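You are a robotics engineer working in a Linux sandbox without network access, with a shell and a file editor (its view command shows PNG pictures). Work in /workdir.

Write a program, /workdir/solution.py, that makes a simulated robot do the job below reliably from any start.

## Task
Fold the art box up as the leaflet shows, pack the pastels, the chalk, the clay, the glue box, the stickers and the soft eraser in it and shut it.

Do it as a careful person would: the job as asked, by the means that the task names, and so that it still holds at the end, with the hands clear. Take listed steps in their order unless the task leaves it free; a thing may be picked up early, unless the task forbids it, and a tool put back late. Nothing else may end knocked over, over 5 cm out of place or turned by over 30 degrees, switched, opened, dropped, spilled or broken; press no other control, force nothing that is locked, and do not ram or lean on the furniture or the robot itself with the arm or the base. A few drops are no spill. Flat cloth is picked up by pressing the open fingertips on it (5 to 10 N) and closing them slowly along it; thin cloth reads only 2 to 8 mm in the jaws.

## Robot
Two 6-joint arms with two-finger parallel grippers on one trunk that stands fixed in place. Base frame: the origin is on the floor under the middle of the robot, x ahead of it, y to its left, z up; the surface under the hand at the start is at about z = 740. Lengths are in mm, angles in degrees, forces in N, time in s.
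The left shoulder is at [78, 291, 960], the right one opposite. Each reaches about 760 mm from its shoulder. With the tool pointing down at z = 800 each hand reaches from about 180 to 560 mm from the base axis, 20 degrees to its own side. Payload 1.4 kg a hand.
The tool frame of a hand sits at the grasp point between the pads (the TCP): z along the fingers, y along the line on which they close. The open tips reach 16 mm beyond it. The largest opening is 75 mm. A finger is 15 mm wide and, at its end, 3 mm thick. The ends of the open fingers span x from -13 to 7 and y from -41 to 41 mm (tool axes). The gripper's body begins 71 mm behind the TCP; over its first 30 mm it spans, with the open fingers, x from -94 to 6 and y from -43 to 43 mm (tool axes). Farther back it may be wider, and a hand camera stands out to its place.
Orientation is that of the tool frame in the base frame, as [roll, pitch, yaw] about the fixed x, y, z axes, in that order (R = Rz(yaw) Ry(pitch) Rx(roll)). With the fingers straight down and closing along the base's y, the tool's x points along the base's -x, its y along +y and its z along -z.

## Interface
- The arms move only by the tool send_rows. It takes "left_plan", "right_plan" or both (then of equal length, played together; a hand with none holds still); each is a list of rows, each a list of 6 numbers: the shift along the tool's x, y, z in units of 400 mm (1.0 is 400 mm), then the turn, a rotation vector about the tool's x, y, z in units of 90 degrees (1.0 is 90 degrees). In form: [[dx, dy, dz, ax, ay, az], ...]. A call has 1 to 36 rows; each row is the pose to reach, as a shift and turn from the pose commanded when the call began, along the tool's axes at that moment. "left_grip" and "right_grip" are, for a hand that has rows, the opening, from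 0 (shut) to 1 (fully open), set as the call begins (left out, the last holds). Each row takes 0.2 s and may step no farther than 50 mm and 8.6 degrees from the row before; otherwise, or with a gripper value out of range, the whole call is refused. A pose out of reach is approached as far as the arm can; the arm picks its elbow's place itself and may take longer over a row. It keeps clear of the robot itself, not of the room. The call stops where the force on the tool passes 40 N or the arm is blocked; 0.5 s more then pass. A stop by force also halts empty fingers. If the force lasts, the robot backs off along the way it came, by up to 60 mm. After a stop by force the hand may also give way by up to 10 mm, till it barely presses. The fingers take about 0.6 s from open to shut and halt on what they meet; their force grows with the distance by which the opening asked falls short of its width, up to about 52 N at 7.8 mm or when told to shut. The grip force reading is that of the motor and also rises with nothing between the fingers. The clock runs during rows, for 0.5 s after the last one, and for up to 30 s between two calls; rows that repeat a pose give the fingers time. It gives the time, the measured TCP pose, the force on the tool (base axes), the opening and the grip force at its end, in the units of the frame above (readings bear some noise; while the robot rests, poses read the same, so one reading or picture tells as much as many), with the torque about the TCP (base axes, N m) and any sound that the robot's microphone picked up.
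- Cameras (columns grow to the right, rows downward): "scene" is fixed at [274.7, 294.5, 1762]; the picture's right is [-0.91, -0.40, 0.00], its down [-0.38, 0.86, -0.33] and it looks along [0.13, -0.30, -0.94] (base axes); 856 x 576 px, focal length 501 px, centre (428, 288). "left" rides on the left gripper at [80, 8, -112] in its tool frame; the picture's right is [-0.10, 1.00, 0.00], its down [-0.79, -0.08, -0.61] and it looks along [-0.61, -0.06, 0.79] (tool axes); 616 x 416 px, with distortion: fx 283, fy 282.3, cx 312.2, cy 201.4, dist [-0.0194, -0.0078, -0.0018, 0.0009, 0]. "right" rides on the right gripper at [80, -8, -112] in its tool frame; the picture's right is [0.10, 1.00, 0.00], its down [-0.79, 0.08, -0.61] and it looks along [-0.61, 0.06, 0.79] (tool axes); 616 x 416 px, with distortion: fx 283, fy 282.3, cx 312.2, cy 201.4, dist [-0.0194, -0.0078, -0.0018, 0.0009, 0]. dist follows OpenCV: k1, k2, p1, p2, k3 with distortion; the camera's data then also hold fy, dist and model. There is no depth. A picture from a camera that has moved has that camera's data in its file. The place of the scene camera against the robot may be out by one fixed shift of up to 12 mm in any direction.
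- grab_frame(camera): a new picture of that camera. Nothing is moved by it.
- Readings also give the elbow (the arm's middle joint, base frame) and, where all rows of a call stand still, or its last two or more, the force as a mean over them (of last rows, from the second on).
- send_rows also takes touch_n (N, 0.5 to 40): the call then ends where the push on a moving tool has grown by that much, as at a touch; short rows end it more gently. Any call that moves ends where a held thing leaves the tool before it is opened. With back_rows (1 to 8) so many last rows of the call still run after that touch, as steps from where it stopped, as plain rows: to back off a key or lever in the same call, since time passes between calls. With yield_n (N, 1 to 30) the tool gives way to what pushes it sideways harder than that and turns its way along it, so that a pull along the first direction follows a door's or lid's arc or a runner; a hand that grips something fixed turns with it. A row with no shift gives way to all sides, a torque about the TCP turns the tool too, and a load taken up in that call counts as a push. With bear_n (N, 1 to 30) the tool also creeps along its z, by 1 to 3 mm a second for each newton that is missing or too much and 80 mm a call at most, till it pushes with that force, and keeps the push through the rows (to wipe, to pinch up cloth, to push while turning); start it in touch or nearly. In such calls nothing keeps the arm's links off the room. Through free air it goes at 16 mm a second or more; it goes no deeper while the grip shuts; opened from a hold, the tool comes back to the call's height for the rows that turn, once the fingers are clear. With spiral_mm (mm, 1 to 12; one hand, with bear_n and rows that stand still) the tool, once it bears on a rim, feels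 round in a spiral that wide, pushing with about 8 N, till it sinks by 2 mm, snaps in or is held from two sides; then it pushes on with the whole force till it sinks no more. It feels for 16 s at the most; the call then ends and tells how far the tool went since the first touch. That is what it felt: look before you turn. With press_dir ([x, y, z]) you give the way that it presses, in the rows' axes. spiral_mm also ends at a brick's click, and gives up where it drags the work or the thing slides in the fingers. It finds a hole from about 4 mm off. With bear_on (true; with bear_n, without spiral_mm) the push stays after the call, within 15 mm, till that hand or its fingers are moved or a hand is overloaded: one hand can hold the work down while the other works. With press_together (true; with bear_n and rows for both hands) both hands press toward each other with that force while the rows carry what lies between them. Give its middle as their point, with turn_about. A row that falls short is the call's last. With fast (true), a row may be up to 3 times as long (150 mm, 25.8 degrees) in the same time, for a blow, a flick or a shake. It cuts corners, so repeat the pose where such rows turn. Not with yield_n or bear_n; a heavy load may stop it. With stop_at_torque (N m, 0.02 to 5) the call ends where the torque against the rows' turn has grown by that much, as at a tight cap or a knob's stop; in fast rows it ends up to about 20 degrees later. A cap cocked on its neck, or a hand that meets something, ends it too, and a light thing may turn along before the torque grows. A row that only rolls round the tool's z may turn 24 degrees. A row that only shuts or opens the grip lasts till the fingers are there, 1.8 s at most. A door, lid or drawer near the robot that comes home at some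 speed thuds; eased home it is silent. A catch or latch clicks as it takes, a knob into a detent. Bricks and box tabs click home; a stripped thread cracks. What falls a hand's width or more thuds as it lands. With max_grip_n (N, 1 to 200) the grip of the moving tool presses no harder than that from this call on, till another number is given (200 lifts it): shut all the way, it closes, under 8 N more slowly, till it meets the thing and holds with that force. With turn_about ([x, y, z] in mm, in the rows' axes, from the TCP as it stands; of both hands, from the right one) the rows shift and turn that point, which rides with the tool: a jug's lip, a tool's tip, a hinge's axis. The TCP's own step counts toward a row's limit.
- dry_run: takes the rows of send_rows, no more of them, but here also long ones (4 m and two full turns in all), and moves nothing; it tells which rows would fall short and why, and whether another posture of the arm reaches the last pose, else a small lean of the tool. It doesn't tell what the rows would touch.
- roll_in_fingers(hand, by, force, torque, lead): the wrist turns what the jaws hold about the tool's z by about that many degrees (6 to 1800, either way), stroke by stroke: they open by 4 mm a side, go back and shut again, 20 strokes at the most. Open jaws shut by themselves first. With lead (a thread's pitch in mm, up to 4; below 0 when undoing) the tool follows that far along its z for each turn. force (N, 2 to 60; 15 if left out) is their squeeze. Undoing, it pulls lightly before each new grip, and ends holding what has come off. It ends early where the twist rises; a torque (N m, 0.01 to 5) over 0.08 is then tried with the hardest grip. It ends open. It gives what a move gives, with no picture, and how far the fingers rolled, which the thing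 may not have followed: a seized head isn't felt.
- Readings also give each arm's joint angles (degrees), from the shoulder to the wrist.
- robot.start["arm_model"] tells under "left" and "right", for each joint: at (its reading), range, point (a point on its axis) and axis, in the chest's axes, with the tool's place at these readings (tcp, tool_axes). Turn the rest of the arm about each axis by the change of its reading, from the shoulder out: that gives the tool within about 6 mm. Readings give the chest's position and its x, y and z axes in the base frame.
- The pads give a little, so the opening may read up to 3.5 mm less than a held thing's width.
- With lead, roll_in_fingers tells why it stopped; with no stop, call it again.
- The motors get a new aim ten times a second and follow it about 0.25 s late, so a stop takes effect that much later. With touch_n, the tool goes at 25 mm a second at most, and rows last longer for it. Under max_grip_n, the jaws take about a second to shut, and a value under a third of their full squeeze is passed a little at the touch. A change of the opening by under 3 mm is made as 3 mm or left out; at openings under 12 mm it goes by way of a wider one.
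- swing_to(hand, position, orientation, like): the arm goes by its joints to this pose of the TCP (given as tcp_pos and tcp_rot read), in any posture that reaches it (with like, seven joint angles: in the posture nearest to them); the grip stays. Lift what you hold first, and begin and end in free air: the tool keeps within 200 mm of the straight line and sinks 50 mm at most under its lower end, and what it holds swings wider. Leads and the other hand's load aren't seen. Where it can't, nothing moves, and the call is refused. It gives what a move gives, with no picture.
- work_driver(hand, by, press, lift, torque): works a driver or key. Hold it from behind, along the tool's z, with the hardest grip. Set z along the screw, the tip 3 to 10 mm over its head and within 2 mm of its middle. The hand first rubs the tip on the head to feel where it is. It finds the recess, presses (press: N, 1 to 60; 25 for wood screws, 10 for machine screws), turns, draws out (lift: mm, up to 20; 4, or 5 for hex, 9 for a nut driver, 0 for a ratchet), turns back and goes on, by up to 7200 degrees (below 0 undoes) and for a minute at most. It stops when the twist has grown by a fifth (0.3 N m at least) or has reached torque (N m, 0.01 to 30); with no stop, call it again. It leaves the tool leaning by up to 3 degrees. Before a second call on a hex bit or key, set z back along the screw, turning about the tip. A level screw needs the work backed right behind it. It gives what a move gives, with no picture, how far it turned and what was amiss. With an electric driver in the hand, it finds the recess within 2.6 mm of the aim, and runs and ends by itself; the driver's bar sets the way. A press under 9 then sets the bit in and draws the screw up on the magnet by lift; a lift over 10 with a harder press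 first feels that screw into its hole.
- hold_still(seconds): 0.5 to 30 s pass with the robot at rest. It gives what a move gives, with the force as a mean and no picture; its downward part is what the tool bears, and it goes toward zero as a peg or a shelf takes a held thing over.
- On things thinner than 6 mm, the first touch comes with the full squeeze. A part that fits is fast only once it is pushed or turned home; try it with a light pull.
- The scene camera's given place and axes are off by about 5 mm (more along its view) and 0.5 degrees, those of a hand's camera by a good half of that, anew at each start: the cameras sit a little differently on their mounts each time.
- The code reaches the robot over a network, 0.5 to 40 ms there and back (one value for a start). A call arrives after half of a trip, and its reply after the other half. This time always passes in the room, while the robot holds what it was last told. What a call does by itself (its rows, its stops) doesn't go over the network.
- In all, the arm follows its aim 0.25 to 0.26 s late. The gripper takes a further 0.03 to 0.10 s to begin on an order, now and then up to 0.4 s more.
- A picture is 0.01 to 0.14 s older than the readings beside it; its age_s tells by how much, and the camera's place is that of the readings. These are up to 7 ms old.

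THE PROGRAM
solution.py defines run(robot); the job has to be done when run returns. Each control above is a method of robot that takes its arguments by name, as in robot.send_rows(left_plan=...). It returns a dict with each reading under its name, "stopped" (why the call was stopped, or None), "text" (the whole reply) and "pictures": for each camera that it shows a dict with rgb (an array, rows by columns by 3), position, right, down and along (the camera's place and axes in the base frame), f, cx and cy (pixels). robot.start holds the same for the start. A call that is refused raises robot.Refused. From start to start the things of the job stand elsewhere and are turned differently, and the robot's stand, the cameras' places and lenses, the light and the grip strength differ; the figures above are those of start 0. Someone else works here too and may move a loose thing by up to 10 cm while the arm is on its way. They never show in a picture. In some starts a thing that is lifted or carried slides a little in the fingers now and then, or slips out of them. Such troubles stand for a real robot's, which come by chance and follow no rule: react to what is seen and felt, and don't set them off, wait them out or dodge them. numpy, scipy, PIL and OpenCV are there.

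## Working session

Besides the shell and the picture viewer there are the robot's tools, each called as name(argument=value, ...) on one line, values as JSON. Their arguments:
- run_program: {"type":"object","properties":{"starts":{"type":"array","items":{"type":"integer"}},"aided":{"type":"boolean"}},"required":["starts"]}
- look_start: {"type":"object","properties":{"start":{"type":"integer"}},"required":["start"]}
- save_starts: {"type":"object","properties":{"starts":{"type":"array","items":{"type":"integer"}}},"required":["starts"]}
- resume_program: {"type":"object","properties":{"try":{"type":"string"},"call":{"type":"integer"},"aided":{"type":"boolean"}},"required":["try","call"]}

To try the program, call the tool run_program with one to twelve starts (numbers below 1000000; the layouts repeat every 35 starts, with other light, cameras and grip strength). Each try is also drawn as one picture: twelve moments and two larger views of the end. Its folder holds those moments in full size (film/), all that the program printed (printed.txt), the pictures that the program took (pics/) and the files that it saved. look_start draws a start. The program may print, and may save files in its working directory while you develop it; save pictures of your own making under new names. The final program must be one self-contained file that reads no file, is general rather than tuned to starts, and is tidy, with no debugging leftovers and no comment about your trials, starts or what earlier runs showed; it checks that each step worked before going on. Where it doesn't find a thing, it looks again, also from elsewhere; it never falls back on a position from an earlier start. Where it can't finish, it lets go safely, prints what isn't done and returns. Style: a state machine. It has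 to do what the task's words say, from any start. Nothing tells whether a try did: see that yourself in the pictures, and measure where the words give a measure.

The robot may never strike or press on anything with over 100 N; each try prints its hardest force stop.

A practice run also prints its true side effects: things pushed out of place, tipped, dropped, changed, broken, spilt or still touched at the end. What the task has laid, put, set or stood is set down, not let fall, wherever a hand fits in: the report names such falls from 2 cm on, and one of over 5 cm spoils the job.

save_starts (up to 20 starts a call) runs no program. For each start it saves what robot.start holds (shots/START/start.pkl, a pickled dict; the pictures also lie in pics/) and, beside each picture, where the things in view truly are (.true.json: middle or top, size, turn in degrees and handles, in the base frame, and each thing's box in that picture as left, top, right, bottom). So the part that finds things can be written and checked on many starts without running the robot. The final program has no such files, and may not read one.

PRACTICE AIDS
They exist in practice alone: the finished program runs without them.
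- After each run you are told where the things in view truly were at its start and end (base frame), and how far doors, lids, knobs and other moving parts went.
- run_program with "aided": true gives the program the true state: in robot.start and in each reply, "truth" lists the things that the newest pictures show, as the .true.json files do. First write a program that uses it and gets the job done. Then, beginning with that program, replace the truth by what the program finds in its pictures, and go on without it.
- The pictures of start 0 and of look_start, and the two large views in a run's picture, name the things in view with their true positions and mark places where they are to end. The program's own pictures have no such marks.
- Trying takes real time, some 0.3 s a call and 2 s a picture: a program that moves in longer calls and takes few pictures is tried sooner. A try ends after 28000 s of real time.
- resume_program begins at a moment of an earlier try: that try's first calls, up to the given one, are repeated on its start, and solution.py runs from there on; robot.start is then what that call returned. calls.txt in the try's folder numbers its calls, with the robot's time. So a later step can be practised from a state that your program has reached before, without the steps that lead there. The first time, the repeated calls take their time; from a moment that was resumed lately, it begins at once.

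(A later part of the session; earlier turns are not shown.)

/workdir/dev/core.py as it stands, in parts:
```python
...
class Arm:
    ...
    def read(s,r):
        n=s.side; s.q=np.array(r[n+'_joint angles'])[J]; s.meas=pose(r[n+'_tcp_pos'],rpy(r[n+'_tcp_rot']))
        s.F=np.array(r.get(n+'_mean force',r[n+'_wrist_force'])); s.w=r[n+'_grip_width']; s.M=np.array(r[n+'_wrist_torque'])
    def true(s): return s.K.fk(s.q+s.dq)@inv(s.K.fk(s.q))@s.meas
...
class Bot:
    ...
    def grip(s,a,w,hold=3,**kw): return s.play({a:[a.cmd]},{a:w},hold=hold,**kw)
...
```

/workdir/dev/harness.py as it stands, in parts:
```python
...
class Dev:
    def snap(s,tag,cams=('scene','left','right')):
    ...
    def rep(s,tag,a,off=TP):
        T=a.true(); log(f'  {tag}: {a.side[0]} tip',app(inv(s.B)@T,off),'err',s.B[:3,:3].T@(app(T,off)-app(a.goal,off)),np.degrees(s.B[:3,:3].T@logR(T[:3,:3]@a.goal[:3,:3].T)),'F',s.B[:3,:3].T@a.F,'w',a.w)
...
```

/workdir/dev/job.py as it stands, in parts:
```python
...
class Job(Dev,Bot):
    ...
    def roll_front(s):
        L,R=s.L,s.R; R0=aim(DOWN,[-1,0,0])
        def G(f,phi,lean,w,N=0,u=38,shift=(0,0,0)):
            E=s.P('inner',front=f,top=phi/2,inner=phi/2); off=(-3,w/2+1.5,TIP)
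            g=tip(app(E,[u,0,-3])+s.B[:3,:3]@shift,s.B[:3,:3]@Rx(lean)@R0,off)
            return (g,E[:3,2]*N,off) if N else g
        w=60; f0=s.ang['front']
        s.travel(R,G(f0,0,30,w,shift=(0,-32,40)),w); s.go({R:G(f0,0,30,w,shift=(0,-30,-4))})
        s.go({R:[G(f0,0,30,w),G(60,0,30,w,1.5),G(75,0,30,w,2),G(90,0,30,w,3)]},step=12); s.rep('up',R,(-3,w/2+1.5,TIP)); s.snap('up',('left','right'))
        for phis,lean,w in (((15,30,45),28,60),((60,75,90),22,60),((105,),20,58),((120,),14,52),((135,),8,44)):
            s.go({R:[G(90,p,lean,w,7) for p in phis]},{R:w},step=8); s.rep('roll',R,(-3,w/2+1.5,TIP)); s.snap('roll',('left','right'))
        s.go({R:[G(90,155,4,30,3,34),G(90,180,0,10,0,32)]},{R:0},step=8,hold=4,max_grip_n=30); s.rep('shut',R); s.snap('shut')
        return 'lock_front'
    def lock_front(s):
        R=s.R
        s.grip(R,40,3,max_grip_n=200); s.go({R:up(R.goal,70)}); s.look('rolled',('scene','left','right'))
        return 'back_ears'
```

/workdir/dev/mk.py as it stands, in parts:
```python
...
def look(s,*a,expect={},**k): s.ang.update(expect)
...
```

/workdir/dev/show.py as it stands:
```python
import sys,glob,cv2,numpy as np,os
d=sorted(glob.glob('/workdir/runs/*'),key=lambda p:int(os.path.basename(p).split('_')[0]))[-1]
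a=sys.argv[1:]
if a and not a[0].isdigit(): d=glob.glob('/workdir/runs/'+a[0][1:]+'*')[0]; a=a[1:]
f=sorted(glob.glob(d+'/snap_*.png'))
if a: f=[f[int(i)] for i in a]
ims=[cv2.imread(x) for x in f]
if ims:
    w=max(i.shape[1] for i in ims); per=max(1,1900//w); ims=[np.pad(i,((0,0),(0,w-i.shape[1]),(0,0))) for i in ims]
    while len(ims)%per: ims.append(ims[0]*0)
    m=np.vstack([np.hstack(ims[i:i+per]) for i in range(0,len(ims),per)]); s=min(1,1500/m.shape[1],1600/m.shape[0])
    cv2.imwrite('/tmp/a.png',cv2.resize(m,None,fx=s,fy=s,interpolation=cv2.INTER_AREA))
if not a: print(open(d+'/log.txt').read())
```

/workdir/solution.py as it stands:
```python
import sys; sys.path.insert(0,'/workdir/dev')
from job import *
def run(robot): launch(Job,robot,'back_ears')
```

```bash
cd /workdir; python3 dev/show.py | tail -40; ls runs/030_start25; cat dev/ov.py
```

```text
== front_ears at call 72, 122 s
  ear pose 158.0 1 0 -37.0 158
  grip: r tip [ 128.3 -115.1   35.8] err [0.6 2.4 2.6] [ 0.2 -0.4  0. ] F [-0.4  0.7  0.3] w 1.9
  bent: r tip [ 87.1 -43.6  35.7] err [ 1.4 -0.2  2.2] [-0.1 -0.5  0.6] F [-0.7 -1.   1.1] w 1.9
SNAP 18 bent B [409.4 -74. ] -10.9 tilt 0 ffe=157 far=90 fbe=-37 nbe=-38 near=88
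SNAP 19 far ear B [409.2 -74. ] -10.8 tilt 0 ffe=82 far=90 fbe=-37 nbe=-38
  ear pose 70.3 1 12 -38.5 71.5
  grip: r tip [-129.5 -116.3   32. ] err [-0.4  0.6 -0.7] [-0.1  0.1 -0.2] F [ 0.5 -0.4  0. ] w 1.9
  bent: r tip [-61.8 -96.8  33.7] err [-0.2 -0.  -0.8] [-0.2  0.  -0.6] F [ 0.3  0.4 -0.1] w 2.1
SNAP 20 bent B [408.9 -74. ] -10.7 tilt 0 nfe=71 near=88 fbe=-37 nbe=-38
  ear pose 156.5 -1 -15 40.75 158
  grip: r tip [ -75.  -114.1   35.6] err [-0.7  1.6  1.5] [ 0.   0.1 -0. ] F [-0.6 -0.8  0.3] w 1.9
  bent: r tip [-86.1 -43.5  35.7] err [ 0.2 -0.1  1.9] [-0.1  0.3 -0.8] F [-0.8  0.9  1.6] w 1.9
SNAP 21 bent B [409.1 -74.4] -10.6 tilt 0 nfe=157 near=88 fbe=-37 nbe=-38 far=90
SNAP 22 near ear B [409.  -74.6] -10.6 tilt 0 nfe=82 near=88 fbe=-37 nbe=-38
== raise_front at call 105, 182 s
  down: r tip [   2.3 -205.4   -1.5] err [ 2.3 -0.8 -0.1] [-0.2 -0.4  0.1] F [0.3 0.2 4.2] w 40.0
  in: r tip [   1.8 -192.5   -1.5] err [ 1.8  4.1 -0.1] [ 0.7 -0.5 -0. ] F [ 0.4 -6.2  2.3] w 40.5
  hooked: r tip [  0.3 -77.1  90. ] err [0.3 6.4 1.4] [ 1.8 -0.3  0.1] F [-2.8 -3.9 -0.6] w 40.2
SNAP 23 raised B [409. -74.] -11.0 tilt 3 inner=5 back=3 top=6 front=89 nfe=90 ffe=90 fbe=-37 nbe=-38
SNAP 24 let go B [409.  -74.1] -10.7 tilt 0 fbe=-37 nbe=-38 front=42 nfe=84
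== roll_front at call 117, 200 s
  up: r tip [ -0.7 -85.4  99.2] err [-0.7  4.2  1.3] [ 1.2  0.2 -0.1] F [ 1.8 -1.4  0.4] w 59.8
SNAP 25 up B [409. -74.] -10.7 tilt 1 inner=3 top=4 front=87 nfe=89 ffe=89 fbe=-37 nbe=-38
  roll: r tip [ -1.  -58.7  86.7] err [-1.   0.5 -1.6] [-0.1 -0.3  0.3] F [-0.4 -3.   2.6] w 59.8
SNAP 26 roll B [409. -74.] -10.7 tilt 0 inner=13 top=26 front=90 nfe=91 ffe=91 fbe=-37 nbe=-38
  roll: r tip [ -0.4 -46.1  57.7] err [-0.4 -2.3 -3.2] [-1.  -0.1 -0.2] F [0.5 1.  4.3] w 60.2
SNAP 27 roll B [409. -74.] -10.7 tilt 0 top=73 inner=13 front=89 nfe=93 ffe=92 fbe=-37 nbe=-38
  roll: r tip [ -1.1 -49.1  45.8] err [-1.1 -5.4 -4.5] [-1.2  0.2 -0.1] F [-1.5 -0.2  5.7] w 57.4
SNAP 28 roll B [409. -74.] -10.7 tilt 0 top=93 inner=13 front=85 nfe=89 ffe=89 fbe=-37 nbe=-38
  roll: r tip [ -0.4 -52.4  41.1] err [-0.4 -6.1  1. ] [-0.9  0.1 -0.4] F [-1.2  1.6  6.9] w 51.8
SNAP 29 roll B [409. -74.] -10.7 tilt 0 top=90 inner=25 front=86 nfe=89 ffe=89 fbe=-37 nbe=-38
  roll: r tip [ -1.2 -58.8  31.6] err [-1.2 -7.4  0.6] [-0.9  0.5 -0.2] F [-0.3  2.7  3.9] w 44.2
SNAP 30 roll B [409. -74.] -10.7 tilt 0 top=86 front=87 inner=50 nfe=89 ffe=89 fbe=-37 nbe=-38
  shut: r tip [ -3.6 -77.7  26.8] err [-0.6  5.6  5.7] [ 1.8  0.3 -0.2] F [-2.  -1.6  1.8] w 17.6
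SNAP 31 shut B [409. -74.] -10.7 tilt 0 top=96 inner=64 front=89 nfe=90 ffe=90 fbe=-37 nbe=-38 near=90 far=90
== lock_front at call 141, 218 s
SNAP 32 rolled B [409. -74.] -10.7 tilt 0 inner=32 top=52 front=50 nfe=86 ffe=87 fbe=-37 nbe=-38
== back_ears at call 146, 220 s

calls.txt
ck_back_ears_220.30.pkl
ck_crease_far_36.50.pkl
ck_fold_far_55.80.pkl
ck_fold_near_45.20.pkl
ck_front_ears_121.90.pkl
ck_lock_front_217.50.pkl
ck_raise_front_182.10.pkl
ck_roll_front_200.50.pkl
film
film.png
log.txt
pics
printed.txt
snap_00.pkl
snap_00.png
snap_01.pkl
snap_01.png
snap_02.pkl
snap_02.png
snap_03.pkl
snap_03.png
snap_04.pkl
snap_04.png
snap_05.pkl
snap_05.png
snap_06.pkl
snap_06.png
snap_07.pkl
snap_07.png
snap_08.pkl
snap_08.png
snap_09.pkl
snap_09.png
snap_10.pkl
snap_10.png
snap_11.pkl
snap_11.png
snap_12.pkl
snap_12.png
snap_13.pkl
snap_13.png
snap_14.pkl
snap_14.png
snap_15.pkl
snap_15.png
snap_16.pkl
snap_16.png
snap_17.pkl
snap_17.png
snap_18.pkl
snap_18.png
snap_19.pkl
snap_19.png
snap_20.pkl
snap_20.png
snap_21.pkl
snap_21.png
snap_22.pkl
snap_22.png
snap_23.pkl
snap_23.png
snap_24.pkl
snap_24.png
snap_25.pkl
snap_25.png
snap_26.pkl
snap_26.png
snap_27.pkl
snap_27.png
snap_28.pkl
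snap_28.png
snap_29.pkl
snap_29.png
snap_30.pkl
snap_30.png
snap_31.pkl
snap_31.png
snap_32.pkl
snap_32.png
solution.py
"""ov.py run snap cam: overlay the true box on a picture, seen through the calibrated pose"""
import sys,glob
from core import *
def draw(im,p,T,B,ang,col=(0,0,255),k=1):
    for n,P in frames(B,ang).items():
        O=OUT[n]; pts=np.vstack([np.linspace(a,b,12) for a,b in zip(O,np.roll(O,-1,0))]); Q=app(inv(T)@P,np.c_[pts,0*pts[:,0]]); uv=project(p,Q)*k
        for i in range(len(uv)-1):
            if Q[i,2]>20 and Q[i+1,2]>20 and abs(uv[i:i+2]).max()<3000: cv2.line(im,tuple((uv[i]*16).astype(int)),tuple((uv[i+1]*16).astype(int)),col,1,cv2.LINE_AA,4)
if __name__=='__main__':
    ims=[]
    for a in sys.argv[2:]:
        n,c=a.split(':'); d=pickle.load(open(glob.glob(f'/workdir/runs/{sys.argv[1]}*/snap_{int(n):02d}.pkl')[0],'rb')); p=d['pics'][c]; im=p['rgb'][:,:,::-1].copy(); T=campose(p)
        if c!='scene':
            K=Kin(None,c); q=d['arms'][c][0]; T=K.fk(q+CAL25[c])@inv(K.fk(q))@T
        else: im=im[80:496,120:736].copy(); p=dict(p,cx=p['cx']-120,cy=p['cy']-80)
        draw(im,p,T,d['B'],d['ang']); ims.append(im)
    if len(ims)%2: ims.append(ims[0]*0)
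    cv2.imwrite('/tmp/a.png',np.vstack([np.hstack(ims[i:i+2]) for i in range(0,len(ims),2)]))
```

```bash
cd /workdir; python3 dev/show.py 29 30 31 32; python3 -c "
import json
t=json.load(open('shots/25/pics/000_scene.true.json'))
for x in (t if isinstance(t,list) else t.get('things',t)): print(x)
"
```

```text
{'name': 'art box', 'centre': [461.0, -111.0, 741.0], 'size': [203.0, 173.0, 3.0], 'yaw': 0.0, 'tilt': 0, 'foot_top_z': [740.0, 743.0], 'box': [410, 222, 563, 367]}
{'name': 'pastels', 'centre': [312.0, 308.0, 748.0], 'size': [92.0, 54.0, 17.0], 'yaw': 93.0, 'tilt': 0, 'foot_top_z': [740.0, 757.0], 'box': [243, 464, 319, 533]}
{'name': 'art box inside', 'top': [461.0, -110.0, 743.0], 'size': [176.0, 136.0], 'yaw': 0.0}
{'name': 'chalk', 'centre': [594.0, 296.0, 750.0], 'size': [85.0, 36.0, 21.0], 'yaw': -97.0, 'tilt': 0, 'foot_top_z': [740.0, 761.0], 'box': [189, 309, 250, 351]}
{'name': 'clay', 'centre': [423.0, 337.0, 749.0], 'size': [75.0, 30.0, 18.0], 'yaw': -167.0, 'tilt': 0, 'foot_top_z': [740.0, 758.0], 'box': [210, 412, 258, 465]}
{'name': 'glue box', 'centre': [413.0, -396.0, 750.0], 'size': [72.0, 40.0, 20.0], 'yaw': 1.0, 'tilt': 0, 'foot_top_z': [740.0, 760.0], 'box': [633, 216, 670, 264]}
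{'name': 'stickers', 'centre': [310.0, -307.0, 750.0], 'size': [50.0, 50.0, 20.0], 'yaw': -9.0, 'tilt': 0, 'foot_top_z': [740.0, 760.0], 'box': [616, 294, 661, 333]}
{'name': 'soft eraser', 'centre': [554.0, -418.0, 748.0], 'size': [60.0, 26.0, 16.0], 'yaw': -25.0, 'tilt': 0, 'foot_top_z': [740.0, 756.0]}
{'name': 'art box left front ear', 'centre': [332.0, -223.0, 741.0], 'handles': [[343.0, -246.0, 741.0]], 'moves': 'turns', 'axis': [-1.0, 0.01, 0.0], 'pivot': [332.0, -194.0, 741.0], 'now': -0.0, 'shut_open': [90.0, 0.0], 'box': [562, 306, 606, 347]}
{'name': 'art box left side', 'centre': [333.0, -110.0, 741.0], 'moves': 'turns', 'axis': [0.01, 1.0, 0.0], 'pivot': [360.0, -111.0, 741.0], 'now': 0.0, 'shut_open': [90.0, 0.0], 'box': [470, 320, 579, 396]}
{'name': 'art box front wall', 'centre': [460.0, -225.0, 741.0], 'moves': 'turns', 'axis': [-1.0, 0.01, 0.0], 'pivot': [460.0, -198.0, 741.0], 'now': -0.0, 'shut_open': [90.0, 0.0], 'box': [500, 214, 591, 320]}
{'name': 'art box wall top', 'centre': [460.0, -255.0, 741.0], 'moves': 'turns', 'axis': [-1.0, 0.01, 0.0], 'pivot': [460.0, -251.0, 741.0], 'now': -0.0, 'shut_open': [90.0, 0.0], 'box': [559, 252, 593, 304]}
{'name': 'art box inner wall', 'centre': [460.0, -284.0, 741.0], 'handles': [[460.0, -302.0, 741.0]], 'moves': 'turns', 'axis': [-1.0, 0.01, 0.0], 'pivot': [460.0, -258.0, 741.0], 'now': -0.0, 'shut_open': [90.0, 0.0], 'box': [548, 230, 618, 302]}
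{'name': 'art box left back ear', 'centre': [334.0, 2.0, 741.0], 'handles': [[345.0, 25.0, 741.0]], 'moves': 'turns', 'axis': [1.0, -0.01, 0.0], 'pivot': [333.0, -27.0, 741.0], 'now': 0.0, 'shut_open': [90.0, 0.0], 'box': [437, 368, 485, 407]}
{'name': 'art box back wall', 'centre': [462.0, 2.0, 741.0], 'moves': 'turns', 'axis': [1.0, -0.01, 0.0], 'pivot': [462.0, -25.0, 741.0], 'now': -0.0, 'shut_open': [90.0, 0.0], 'box': [380, 263, 468, 382]}
{'name': 'art box right front ear', 'centre': [588.0, -225.0, 741.0], 'handles': [[584.0, -248.0, 741.0]], 'moves': 'turns', 'axis': [-1.0, 0.01, 0.0], 'pivot': [589.0, -196.0, 741.0], 'now': -0.0, 'shut_open': [90.0, 0.0], 'box': [484, 191, 523, 221]}
```

View /tmp/a.png

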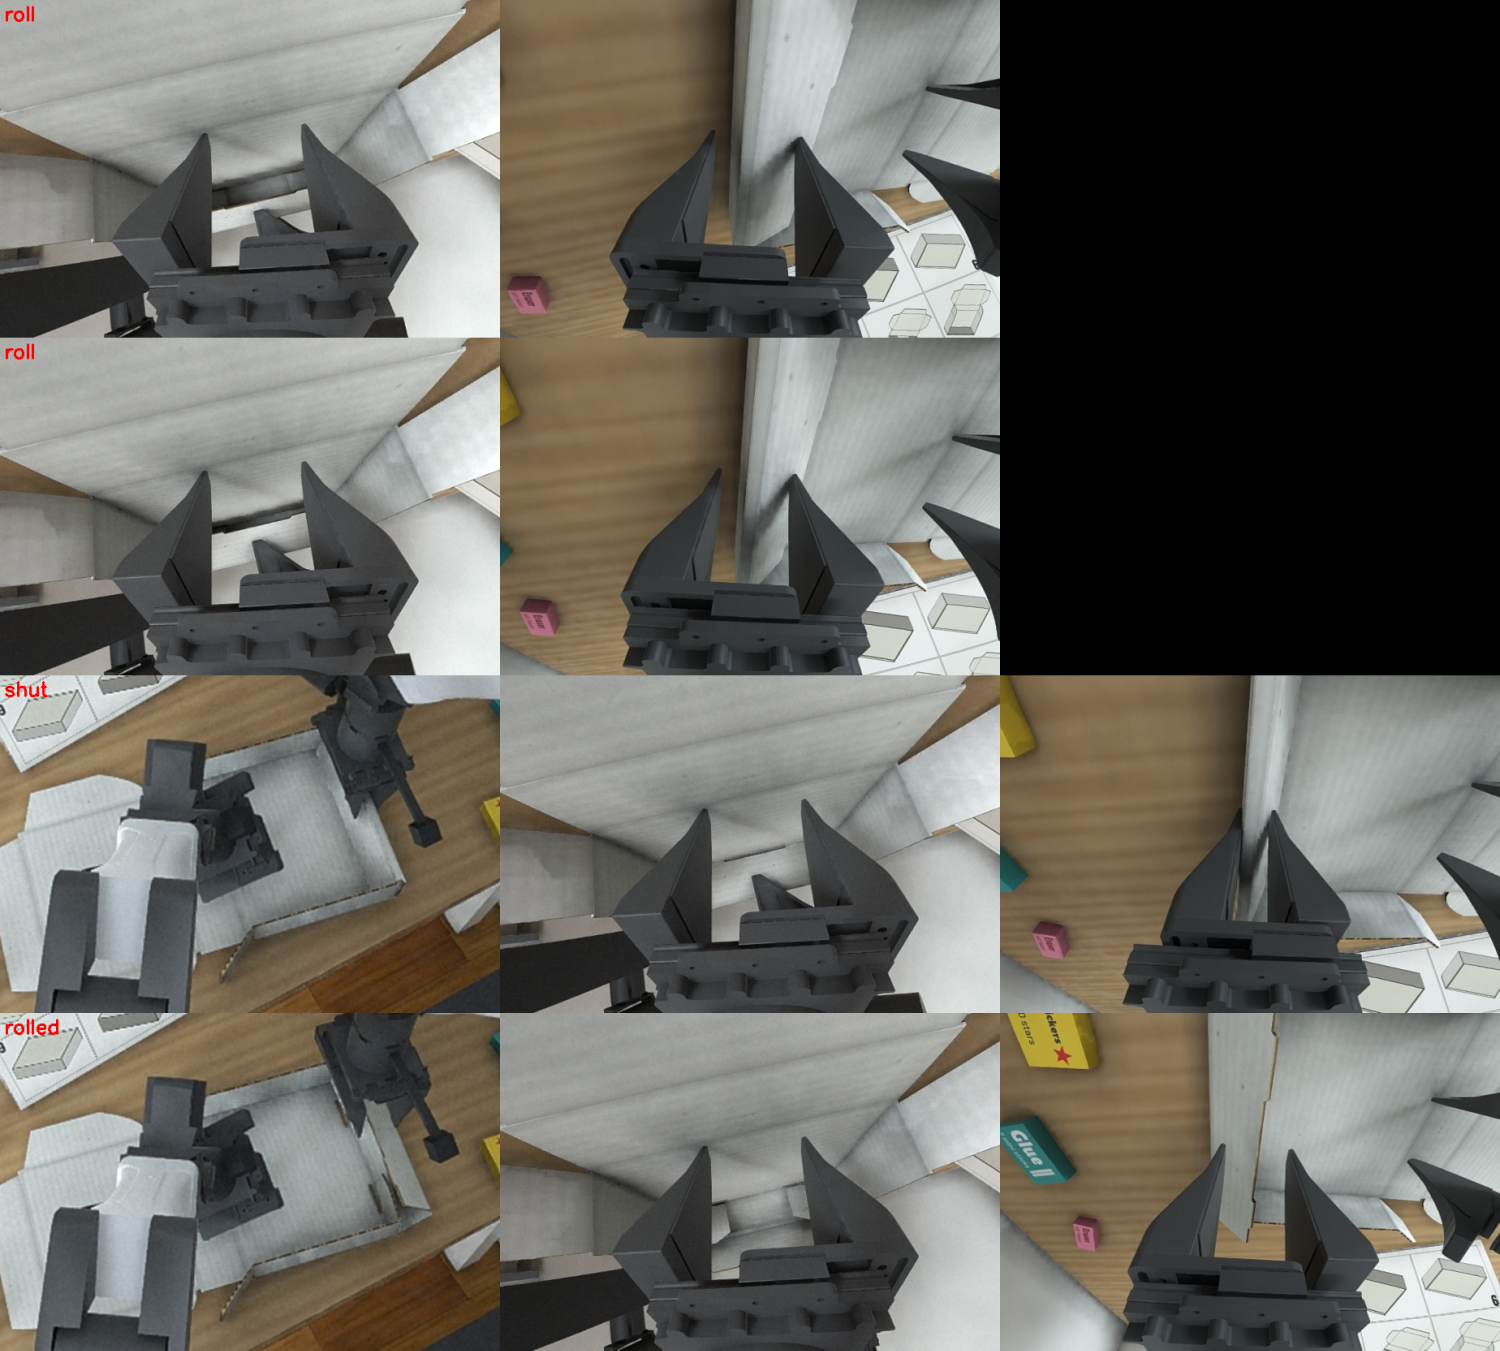

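```bash
cd /workdir; python3 - <<'E'
s=open('dev/job.py').read()
s=s.replace("""        R=s.R
        s.grip(R,40,3,max_grip_n=200)""","""        R=s.R
        s.grip(R,0,5,max_grip_n=200); s.rep('full',R); s.snap('full',('left','right'))
        for h in (4,8):
            s.go({R:up(R.goal,4)},hold=2); s.rep('pull',R); s.snap('pull',('left','right'))
        s.go({R:up(R.goal,-14)},hold=2); s.rep('push',R); s.snap('push',('left','right'))
        s.grip(R,40,3,max_grip_n=200)""")
open('dev/job.py','w').write(s)
E
python3 dev/mk.py back_ears lock_front 030
```

```text
resume 030_start25 call 141
== back_ears at call 147, 4 s
 mock ok
```

resume_program(try="030_start25", call=141, aided=true)

```text
start 25: the program ran to its end; ended at 226 s after 17 calls; force stops 0; side effects: art box is still touched; picture: runs/031_start25/film.png
truly, at the start (base frame, mm): art box middle [461.0, -111.0, 741.0], turned 0.0 degrees; pastels middle [312.0, 308.0, 748.0], turned 93.0 degrees; art box inside top [461.0, -110.0, 743.0], turned 0.0 degrees; chalk middle [594.0, 296.0, 750.0], turned -97.0 degrees; clay middle [423.0, 337.0, 749.0], turned -167.0 degrees; glue box middle [413.0, -396.0, 750.0], turned 1.0 degrees; stickers middle [310.0, -307.0, 750.0], turned -9.0 degrees; soft eraser middle [554.0, -418.0, 748.0], turned -25.0 degrees; art box left front ear middle [332.0, -223.0, 741.0], turned to -0.0 degrees (shut 90.0, open 0.0); art box left side middle [333.0, -110.0, 741.0], turned to 0.0 degrees (shut 90.0, open 0.0); art box front wall middle [460.0, -225.0, 741.0], turned to -0.0 degrees (shut 90.0, open 0.0); art box wall top middle [460.0, -255.0, 741.0], turned to -0.0 degrees (shut 90.0, open 0.0); art box inner wall middle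 [460.0, -284.0, 741.0], turned to -0.0 degrees (shut 90.0, open 0.0); art box left back ear middle [334.0, 2.0, 741.0], turned to 0.0 degrees (shut 90.0, open 0.0); art box back wall middle [462.0, 2.0, 741.0], turned to -0.0 degrees (shut 90.0, open 0.0); art box right front ear middle [588.0, -225.0, 741.0], turned to -0.0 degrees (shut 90.0, open 0.0)
truly, at the end (base frame, mm): art box middle [409.0, -74.0, 741.0], turned -11.0 degrees; pastels middle [312.0, 308.0, 748.0], turned 93.0 degrees; art box inside top [409.0, -73.0, 743.0], turned -11.0 degrees; chalk middle [594.0, 296.0, 750.0], turned -97.0 degrees; clay middle [423.0, 337.0, 749.0], turned -167.0 degrees; glue box middle [413.0, -396.0, 750.0], turned 1.0 degrees; stickers middle [310.0, -307.0, 750.0], turned -9.0 degrees; soft eraser middle [554.0, -418.0, 748.0], turned -25.0 degrees; art box back wall middle [430.0, 37.0, 742.0], turned to 0.5 degrees (shut 90.0, open 0.0); art box inner wall middle [391.0, -170.0, 804.0], turned to 41.4 degrees (shut 90.0, open 0.0); art box wall top middle [387.0, -192.0, 786.0], turned to 53.5 degrees (shut 90.0, open 0.0); art box front wall middle [390.0, -176.0, 762.0], turned to 50.3 degrees (shut 90.0, open 0.0); art box left front ear middle [322.0, -144.0, 769.0], turned to 86.3 degrees (shut 90.0, open 0.0); art box right front ear middle [464.0, -171.0, 768.0], turned to 87.0 degrees (shut 90.0, open 0.0); art box right back ear middle [546.0, 9.0, 768.0], turned to -36.8 degrees (shut 90.0, open 0.0); art box left back ear middle [310.0, 52.0, 768.0], turned to -38.4 degrees (shut 90.0, open 0.0)
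truly, parts that move: art box left front ear turns from 90 (shut) to 0 (open) degrees: -0 at the start, -77.3 to 157.3 on the way, 86.3 at the end; art box left side turns from 90 (shut) to 0 (open) degrees: 0 at the start, 0 to 160.9 on the way, 87.4 at the end; art box front wall turns from 90 (shut) to 0 (open) degrees: -0 at the start, -0 to 90.5 on the way, 50.3 at the end; art box wall top turns from 90 (shut) to 0 (open) degrees: -0 at the start, -0 to 96.1 on the way, 53.5 at the end; art box inner wall turns from 90 (shut) to 0 (open) degrees: -0 at the start, -0 to 77.5 on the way, 41.4 at the end; art box left back ear turns from 90 (shut) to 0 (open) degrees: 0 at the start, -77.3 to 0 on the way, -38.4 at the end; art box back wall turns from 90 (shut) to 0 (open) degrees: -0 at the start, -0 to 15 on the way, 0.5 at the end; art box right front ear turns from 90 (shut) to 0 (open) degrees: -0 at the start, -57.2 to 157.2 on the way, 87 at the end
```

```bash
cd /workdir; python3 dev/show.py
```

```text
resume /workdir/runs/030_start25/ck_lock_front_217.50.pkl 217.5
  full: r tip [ -3.6 -78.1  26.9] err [-0.6  5.2  5.8] [ 1.9  0.3 -0.3] F [-0.3 -1.9  3.5] w 17.0
SNAP 0 full B [409. -74.] -10.7 tilt 0 top=94 inner=67 front=89 nfe=90 ffe=90 fbe=-37 nbe=-38
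  pull: r tip [ -3.5 -78.   28. ] err [-0.5  5.3  2.9] [ 1.9  0.3 -0.2] F [ 1.  -0.8  2.3] w 16.6
SNAP 1 pull B [409. -74.] -10.7 tilt 0 top=92 inner=70 front=89 nfe=90 ffe=90 fbe=-37 nbe=-38
  pull: r tip [ -3.8 -77.8  30.6] err [-0.8  5.5  1.5] [ 1.9  0.3 -0.2] F [ 0.7 -1.5  1.6] w 15.7
SNAP 2 pull B [409. -74.] -10.7 tilt 1 top=88 inner=76 front=89 nfe=90 ffe=90 fbe=-37 nbe=-38
  push: r tip [ -3.8 -78.2  27.7] err [-0.8  5.1 12.6] [ 1.9  0.3 -0.2] F [-1.1 -2.6  5.5] w 15.7
SNAP 3 push B [409. -74.] -10.7 tilt 0 top=87 inner=78 front=89 nfe=90 ffe=90 fbe=-37 nbe=-38
SNAP 4 rolled B [409.  -74.1] -10.7 tilt 0 inner=41 top=54 front=50 nfe=86 fbe=-37 nbe=-38 ffe=87
== back_ears at call 155, 226 s
```

```bash
cd /workdir; python3 - <<'E'
s=open('dev/job.py').read()
i=s.index("        for phis,lean,w in (((15,30,45)")
s=s[:i]+'''        s.go({R:[G(90,p,l,w,7,40) for p,l in ((15,30),(30,28),(45,26),(60,22),(75,18),(90,14),(105,8))]},step=10); s.rep('roll',R,(-3,w/2+1.5,TIP)); s.snap('roll',('left','right'))
        for p,lean,w in ((120,0,56),(135,-8,50),(150,-14,42)):
            s.go({R:[G(90,p,lean,w,7,40)]},{R:w},step=8); s.rep('roll',R,(-3,w/2+1.5,TIP)); s.snap('roll',('left','right'))
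        return 'lock_front'
    def lock_front(s):
        R=s.R; R0=aim(DOWN,[-1,0,0])
        def G(lean,y=-83.2,F=5):
            off=(0,0,TIP-36); return s.B@tip([0,y,53],Rx(lean)@R0,off),[0,0,-F],off
        s.go({R:G(-13,-78)},{R:0},hold=4,max_grip_n=15); s.rep('shut',R); s.snap('shut',('left','right'))
        for lean in (-8,-3,2,7):
            s.go({R:G(lean,-81)},hold=1,turn=3); s.rep('rock',R); s.snap('rock',('left','right'))
        s.grip(R,0,3,max_grip_n=200); s.rep('full',R); s.snap('full',('left','right'))
        for lean in (0,-7,7,0):
            s.go({R:G(lean)},hold=1,turn=3); s.rep('rock',R); s.snap('rock',('left','right'))
        s.grip(R,40,3,max_grip_n=200); s.go({R:up(R.goal,70)}); s.look('rolled',('scene','left','right'))
        return 'back_ears'
'''
open('dev/job.py','w').write(s)
E
python3 dev/mk.py back_ears roll_front 030
```

```text
resume 030_start25 call 117
== lock_front at call 124, 9 s
== back_ears at call 136, 19 s
 mock ok
```

resume_program(try="030_start25", call=117, aided=true)

```text
start 25: the program ran to its end; ended at 233 s after 52 calls; force stops 0; side effects: art box is still touched; picture: runs/032_start25/film.png
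truly, at the start (base frame, mm): art box middle [461.0, -111.0, 741.0], turned 0.0 degrees; pastels middle [312.0, 308.0, 748.0], turned 93.0 degrees; art box inside top [461.0, -110.0, 743.0], turned 0.0 degrees; chalk middle [594.0, 296.0, 750.0], turned -97.0 degrees; clay middle [423.0, 337.0, 749.0], turned -167.0 degrees; glue box middle [413.0, -396.0, 750.0], turned 1.0 degrees; stickers middle [310.0, -307.0, 750.0], turned -9.0 degrees; soft eraser middle [554.0, -418.0, 748.0], turned -25.0 degrees; art box left front ear middle [332.0, -223.0, 741.0], turned to -0.0 degrees (shut 90.0, open 0.0); art box left side middle [333.0, -110.0, 741.0], turned to 0.0 degrees (shut 90.0, open 0.0); art box front wall middle [460.0, -225.0, 741.0], turned to -0.0 degrees (shut 90.0, open 0.0); art box wall top middle [460.0, -255.0, 741.0], turned to -0.0 degrees (shut 90.0, open 0.0); art box inner wall middle [460.0, -284.0, 741.0], turned to -0.0 degrees (shut 90.0, open 0.0); art box left back ear middle [334.0, 2.0, 741.0], turned to 0.0 degrees (shut 90.0, open 0.0); art box back wall middle [462.0, 2.0, 741.0], turned to -0.0 degrees (shut 90.0, open 0.0); art box right front ear middle [588.0, -225.0, 741.0], turned to -0.0 degrees (shut 90.0, open 0.0)
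truly, at the end (base frame, mm): art box middle [409.0, -74.0, 741.0], turned -11.0 degrees; pastels middle [312.0, 308.0, 748.0], turned 93.0 degrees; art box inside top [409.0, -72.0, 743.0], turned -11.0 degrees; chalk middle [594.0, 296.0, 750.0], turned -97.0 degrees; clay middle [423.0, 337.0, 749.0], turned -167.0 degrees; glue box middle [413.0, -396.0, 750.0], turned 1.0 degrees; stickers middle [310.0, -307.0, 750.0], turned -9.0 degrees; soft eraser middle [554.0, -418.0, 748.0], turned -25.0 degrees; art box back wall middle [430.0, 37.0, 742.0], turned to 0.5 degrees (shut 90.0, open 0.0); art box wall top middle [394.0, -156.0, 796.0], turned to 69.6 degrees (shut 90.0, open 0.0); art box inner wall middle [395.0, -152.0, 771.0], turned to 108.8 degrees (shut 90.0, open 0.0); art box front wall middle [393.0, -159.0, 768.0], turned to 89.8 degrees (shut 90.0, open 0.0); art box right back ear middle [546.0, 9.0, 768.0], turned to -36.8 degrees (shut 90.0, open 0.0); art box left back ear middle [311.0, 52.0, 768.0], turned to -38.4 degrees (shut 90.0, open 0.0); art box lid middle [450.0, 143.0, 742.0], turned to -0.6 degrees (shut 90.0, open 0.0); art box right side middle [509.0, -93.0, 768.0], turned to 90.0 degrees (shut 90.0, open 0.0)
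truly, parts that move: art box left front ear turns from 90 (shut) to 0 (open) degrees: -0 at the start, -77.3 to 157.3 on the way, 89.6 at the end; art box left side turns from 90 (shut) to 0 (open) degrees: 0 at the start, 0 to 160.9 on the way, 87.4 at the end; art box front wall turns from 90 (shut) to 0 (open) degrees: -0 at the start, -0 to 90.5 on the way, 89.8 at the end; art box wall top turns from 90 (shut) to 0 (open) degrees: -0 at the start, -0 to 97.4 on the way, 69.6 at the end; art box inner wall turns from 90 (shut) to 0 (open) degrees: -0 at the start, -0 to 113.8 on the way, 108.8 at the end; art box left back ear turns from 90 (shut) to 0 (open) degrees: 0 at the start, -77.3 to 0 on the way, -38.4 at the end; art box back wall turns from 90 (shut) to 0 (open) degrees: -0 at the start, -0 to 15 on the way, 0.5 at the end; art box right front ear turns from 90 (shut) to 0 (open) degrees: -0 at the start, -57.2 to 157.2 on the way, 89.6 at the end
```

```bash
cd /workdir; python3 dev/show.py
```

```text
resume /workdir/runs/030_start25/ck_roll_front_200.50.pkl 200.5
  up: r tip [ -0.8 -84.9  99.1] err [-0.8  4.7  1.2] [1.  0.3 0.1] F [-0.  -1.4  0.4] w 59.8
SNAP 0 up B [409. -74.] -10.7 tilt 1 inner=3 top=4 front=87 nfe=89 ffe=89 fbe=-37 nbe=-38
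  roll: r tip [ -0.7 -48.3  44.3] err [-0.7 -6.5 -5.5] [-1.   0.2 -0.1] F [-1.1  0.5  4.7] w 60.2
SNAP 1 roll B [409. -74.] -10.7 tilt 0 top=94 inner=13 front=87 nfe=89 ffe=89 fbe=-37 nbe=-38
  roll: r tip [ -1.2 -51.2  36.7] err [-1.2 -6.6 -2.4] [-1.3  0.3  0. ] F [-1.   0.5  5.5] w 56.3
SNAP 2 roll B [409. -74.] -10.7 tilt 0 top=97 inner=22 front=88 nfe=90 ffe=90 fbe=-37 nbe=-38
  roll: r tip [ -1.  -57.6  29.2] err [-1.  -7.6 -0.4] [-1.3  0.1  0.1] F [-0.5  2.7  4.5] w 50.7
SNAP 3 roll B [409. -74.] -10.7 tilt 0 top=97 inner=39 front=88 nfe=90 ffe=90 fbe=-37 nbe=-38
  roll: r tip [ -0.6 -66.4  24.2] err [-0.6 -9.   2.5] [-1.5  0.4 -0.2] F [0.3 3.9 3.9] w 41.9
SNAP 4 roll B [409. -74.] -10.7 tilt 0 top=97 front=89 inner=57 nfe=90 ffe=90 fbe=-37 nbe=-38
== lock_front at call 132, 215 s
  shut: r tip [ -0.1 -79.1  16.8] err [-0.1  7.  -1.1] [ 1.4  0.  -0.5] F [-0.   1.   5.2] w 29.6
SNAP 5 shut B [409. -74.] -10.7 tilt 0 inner=63 front=89 top=96 nfe=90 ffe=90 fbe=-37 nbe=-38
  rock: r tip [ -0.5 -77.7  15.8] err [-0.5  8.3 -1.5] [ 1.6  0.3 -0.4] F [-3.3 -0.7  5.3] w 25.3
SNAP 6 rock B [409. -74.] -10.7 tilt 0 inner=68 front=90 top=92 nfe=90 ffe=90 fbe=-37 nbe=-38
  rock: r tip [  0.3 -77.4  15.2] err [ 0.3  5.5 -1.8] [ 0.7 -0.  -0.2] F [0.7 1.3 3.3] w 23.0
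SNAP 7 rock B [409. -74.] -10.7 tilt 0 inner=66 front=89 top=94 nfe=90 ffe=90 fbe=-37 nbe=-38
  rock: r tip [ -0.1 -76.9  14.6] err [-0.1  2.9 -2.4] [ 0.1  0.1 -0.2] F [0.9 1.5 3.6] w 21.8
SNAP 8 rock B [409. -74.] -10.7 tilt 0 inner=67 front=89 top=94 nfe=90 ffe=90 fbe=-37 nbe=-38
  rock: r tip [ -0.3 -76.8  14.8] err [-0.3 -0.2 -2.5] [-0.8  0.  -0.2] F [0.7 0.2 3.2] w 21.4
SNAP 9 rock B [409. -74.] -10.7 tilt 0 inner=68 front=89 top=94 nfe=90 ffe=90 fbe=-37 nbe=-38
  full: r tip [ -0.9 -77.1  14.9] err [-0.9 -0.5 -2.3] [0.2 0.4 0.1] F [ 0.1 -1.3  3.8] w 17.6
SNAP 10 full B [409. -74.] -10.7 tilt 0 inner=84 front=89 top=83 nfe=90 ffe=90 fbe=-37 nbe=-38
  rock: r tip [ -1.  -77.5  17.7] err [-1.   5.7  0.7] [2.6 0.6 0.1] F [-1.3 -2.9  4.9] w 17.0
SNAP 11 rock B [409. -74.] -10.7 tilt 1 inner=86 front=89 top=81 nfe=90 ffe=90 fbe=-37 nbe=-38
  rock: r tip [ -0.7 -81.2  19. ] err [-0.7  6.4  1.7] [ 2.6  0.8 -0.5] F [-2.6 -2.   5.5] w 9.0
SNAP 12 rock B [409. -74.] -10.7 tilt 1 inner=110 front=90 top=70 nfe=90 ffe=90 fbe=-37 nbe=-38
  rock: r tip [  0.  -82.1  16.8] err [ 0.  -3.2 -0.5] [-3.4 -0.5  0.1] F [3.3 6.  8.2] w 9.1
SNAP 13 rock B [409. -74.] -10.7 tilt 0 inner=114 front=90 top=66 nfe=90 ffe=90 fbe=-37 nbe=-38
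  rock: r tip [ -0.  -82.7  16.4] err [-0.   0.5 -0.6] [ 0.1 -0.5  0.1] F [-2.8 -1.   4.3] w 8.3
SNAP 14 rock B [409. -74.] -10.7 tilt 0 inner=110 front=90 top=71 nfe=90 ffe=90 fbe=-37 nbe=-38
SNAP 15 rolled B [409.1 -74.1] -10.7 tilt 0 top=70 inner=109 front=90 fbe=-37 nbe=-38 far=90
== back_ears at call 166, 233 s
```

```bash
cd /workdir; python3 - <<'E'
s=open('dev/job.py').read()
s+='''    def back_ears(s):
        R=s.R; Rt=Rz(50)@aim(DOWN,[-1,0,0])
        def G(z,F=0):
            g=s.B@tip([0,-82.5,z],Rt); return (g,[0,0,-F],TP) if F else g
        s.go({R:G(85)},{R:0}); s.go({R:G(66)},hold=1); s.rep('above',R)
        for F in (5,10,15,20,25,30):
            s.go({R:G(56,F)},hold=1,step=6); s.rep('press',R); s.snap('press',('right',))
        s.go({R:[G(58),G(120)]},step=10); s.look('pressed')
        return 'x'
'''
open('dev/job.py','w').write(s)
E
python3 dev/mk.py x back_ears 032
```

```text
resume 032_start25 call 166
== x at call 175, 9 s
 mock ok
```

resume_program(try="032_start25", call=166, aided=true)

```text
start 25: the program ran to its end; ended at 247 s after 16 calls; force stops 0; side effects: art box is still touched; picture: runs/033_start25/film.png
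truly, at the start (base frame, mm): art box middle [461.0, -111.0, 741.0], turned 0.0 degrees; pastels middle [312.0, 308.0, 748.0], turned 93.0 degrees; art box inside top [461.0, -110.0, 743.0], turned 0.0 degrees; chalk middle [594.0, 296.0, 750.0], turned -97.0 degrees; clay middle [423.0, 337.0, 749.0], turned -167.0 degrees; glue box middle [413.0, -396.0, 750.0], turned 1.0 degrees; stickers middle [310.0, -307.0, 750.0], turned -9.0 degrees; soft eraser middle [554.0, -418.0, 748.0], turned -25.0 degrees; art box left front ear middle [332.0, -223.0, 741.0], turned to -0.0 degrees (shut 90.0, open 0.0); art box left side middle [333.0, -110.0, 741.0], turned to 0.0 degrees (shut 90.0, open 0.0); art box front wall middle [460.0, -225.0, 741.0], turned to -0.0 degrees (shut 90.0, open 0.0); art box wall top middle [460.0, -255.0, 741.0], turned to -0.0 degrees (shut 90.0, open 0.0); art box inner wall middle [460.0, -284.0, 741.0], turned to -0.0 degrees (shut 90.0, open 0.0); art box left back ear middle [334.0, 2.0, 741.0], turned to 0.0 degrees (shut 90.0, open 0.0); art box back wall middle [462.0, 2.0, 741.0], turned to -0.0 degrees (shut 90.0, open 0.0); art box right front ear middle [588.0, -225.0, 741.0], turned to -0.0 degrees (shut 90.0, open 0.0)
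truly, at the end (base frame, mm): art box middle [409.0, -74.0, 741.0], turned -11.0 degrees; pastels middle [312.0, 308.0, 748.0], turned 93.0 degrees; art box inside top [409.0, -73.0, 743.0], turned -11.0 degrees; chalk middle [594.0, 296.0, 750.0], turned -97.0 degrees; clay middle [423.0, 337.0, 749.0], turned -167.0 degrees; glue box middle [413.0, -396.0, 750.0], turned 1.0 degrees; stickers middle [310.0, -307.0, 750.0], turned -9.0 degrees; art box back wall middle [430.0, 37.0, 742.0], turned to 0.5 degrees (shut 90.0, open 0.0); art box wall top middle [394.0, -156.0, 796.0], turned to 69.7 degrees (shut 90.0, open 0.0); art box inner wall middle [395.0, -152.0, 771.0], turned to 108.3 degrees (shut 90.0, open 0.0); art box front wall middle [393.0, -159.0, 768.0], turned to 89.8 degrees (shut 90.0, open 0.0); art box right back ear middle [546.0, 9.0, 768.0], turned to -36.8 degrees (shut 90.0, open 0.0); art box left back ear middle [311.0, 52.0, 768.0], turned to -38.4 degrees (shut 90.0, open 0.0); art box left front ear middle [323.0, -143.0, 768.0], turned to 89.6 degrees (shut 90.0, open 0.0); art box right front ear middle [465.0, -169.0, 768.0], turned to 89.6 degrees (shut 90.0, open 0.0); art box lid middle [450.0, 143.0, 742.0], turned to -0.6 degrees (shut 90.0, open 0.0)
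truly, parts that move: art box left front ear turns from 90 (shut) to 0 (open) degrees: -0 at the start, -0 to 90 on the way, 89.6 at the end; art box left side turns from 90 (shut) to 0 (open) degrees: 0 at the start, 0 to 87.4 on the way, 87.4 at the end; art box front wall turns from 90 (shut) to 0 (open) degrees: -0 at the start, -0 to 90.5 on the way, 89.8 at the end; art box wall top turns from 90 (shut) to 0 (open) degrees: -0 at the start, -0 to 97.4 on the way, 69.7 at the end; art box inner wall turns from 90 (shut) to 0 (open) degrees: -0 at the start, -0 to 113.8 on the way, 108.3 at the end; art box left back ear turns from 90 (shut) to 0 (open) degrees: 0 at the start, -38.4 to 0 on the way, -38.4 at the end; art box back wall turns from 90 (shut) to 0 (open) degrees: -0 at the start, -0 to 1.4 on the way, 0.5 at the end; art box right front ear turns from 90 (shut) to 0 (open) degrees: -0 at the start, -0 to 90 on the way, 89.6 at the end
```

```bash
cd /workdir; python3 dev/show.py
```

```text
resume /workdir/runs/032_start25/ck_back_ears_233.00.pkl 233.0
  above: r tip [  0.7 -81.9  69.1] err [0.7 0.6 3.1] [ 0.2 -0.4 -0.4] F [ 0.3 -0.7  0.6] w 0.0
  press: r tip [ -0.9 -82.6  55.4] err [-0.9 -0.1 -0.6] [-0.  -0.2 -0.2] F [ 0.8 -0.   4.8] w 0.0
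SNAP 0 press B [409.  -74.1] -10.7 tilt 0 top=70 inner=109 front=90 nfe=90 ffe=90 fbe=-37 nbe=-38
  press: r tip [ -1.2 -82.6  54.8] err [-1.2 -0.1 -1.2] [-0.  -0.  -0.2] F [ 0.2 -0.6  9.9] w 0.0
SNAP 1 press B [409.  -74.1] -10.7 tilt 0 top=70 inner=108 front=90 nfe=90 ffe=90 fbe=-37 nbe=-38
  press: r tip [ -1.1 -82.9  54.4] err [-1.1 -0.4 -1.6] [-0.2  0.3 -0.3] F [-0.5 -0.2 13.5] w 0.0
SNAP 2 press B [409.  -74.1] -10.7 tilt 0 top=70 inner=108 front=90 nfe=90 ffe=90 fbe=-37 nbe=-38
  press: r tip [ -1.2 -83.   54.1] err [-1.2 -0.5 -1.9] [-0.2  0.3 -0.2] F [-0.4 -0.8 19.1] w 0.0
SNAP 3 press B [409.  -74.1] -10.7 tilt 0 top=70 inner=108 front=90 nfe=90 ffe=90 fbe=-37 nbe=-38
  press: r tip [ -1.2 -83.1  53.7] err [-1.2 -0.6 -2.3] [-0.2  0.3 -0.3] F [ 0.1  0.4 23.1] w 0.0
SNAP 4 press B [409.  -74.1] -10.7 tilt 0 top=70 inner=108 front=90 nfe=90 ffe=90 fbe=-37 nbe=-38
  press: r tip [ -2.6 -84.3  52.1] err [-2.6 -1.8 -3.9] [-0.3  0.6 -0.3] F [-1.1  0.4 28.6] w 0.0
SNAP 5 press B [409.  -74.1] -10.7 tilt 0 top=70 inner=108 front=90 nfe=90 ffe=90 fbe=-37 nbe=-38
SNAP 6 pressed B [409.  -74.1] -10.7 tilt 0 top=70 inner=108 front=90 fbe=-37 nbe=-38 nfe=90 ffe=90
== x at call 181, 247 s
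```

```bash
cd /workdir; python3 - <<'E'
import pickle,cv2,numpy as np
ims=[]
for n in (4,10,12,14,15):
    d=pickle.load(open(f'runs/032_start25/snap_{n:02d}.pkl','rb')); im=d['pics']['left']['rgb'][:,:,::-1]
    ims.append(cv2.resize(im[190:300,240:400],None,fx=4.5,fy=4.5,interpolation=cv2.INTER_CUBIC))
im=d['pics']['right']['rgb'][:,:,::-1]; ims.append(cv2.resize(im[0:330,100:580],(720,495)))
cv2.imwrite('/tmp/a.png',np.vstack([np.hstack(ims[i:i+2]) for i in (0,2,4)]))
E
tail -30 runs/032_start25/calls.txt
```

```text
140 217.7 s grab_frame
141 219.4 s send_rows
142 219.4 s grab_frame
143 219.5 s grab_frame
144 221.2 s send_rows
145 221.2 s grab_frame
146 221.2 s grab_frame
147 222.4 s send_rows
148 222.4 s grab_frame
149 222.5 s grab_frame
150 223.9 s send_rows
151 223.9 s grab_frame
152 223.9 s grab_frame
153 225.3 s send_rows
154 225.3 s grab_frame
155 225.4 s grab_frame
156 226.7 s send_rows
157 226.8 s grab_frame
158 226.8 s grab_frame
159 228.6 s send_rows
160 228.6 s grab_frame
161 228.6 s grab_frame
162 230.0 s send_rows
163 230.1 s grab_frame
164 230.1 s grab_frame
165 231.7 s send_rows
166 233.0 s send_rows
167 233.0 s grab_frame
168 233.1 s grab_frame
169 233.1 s grab_frame
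```

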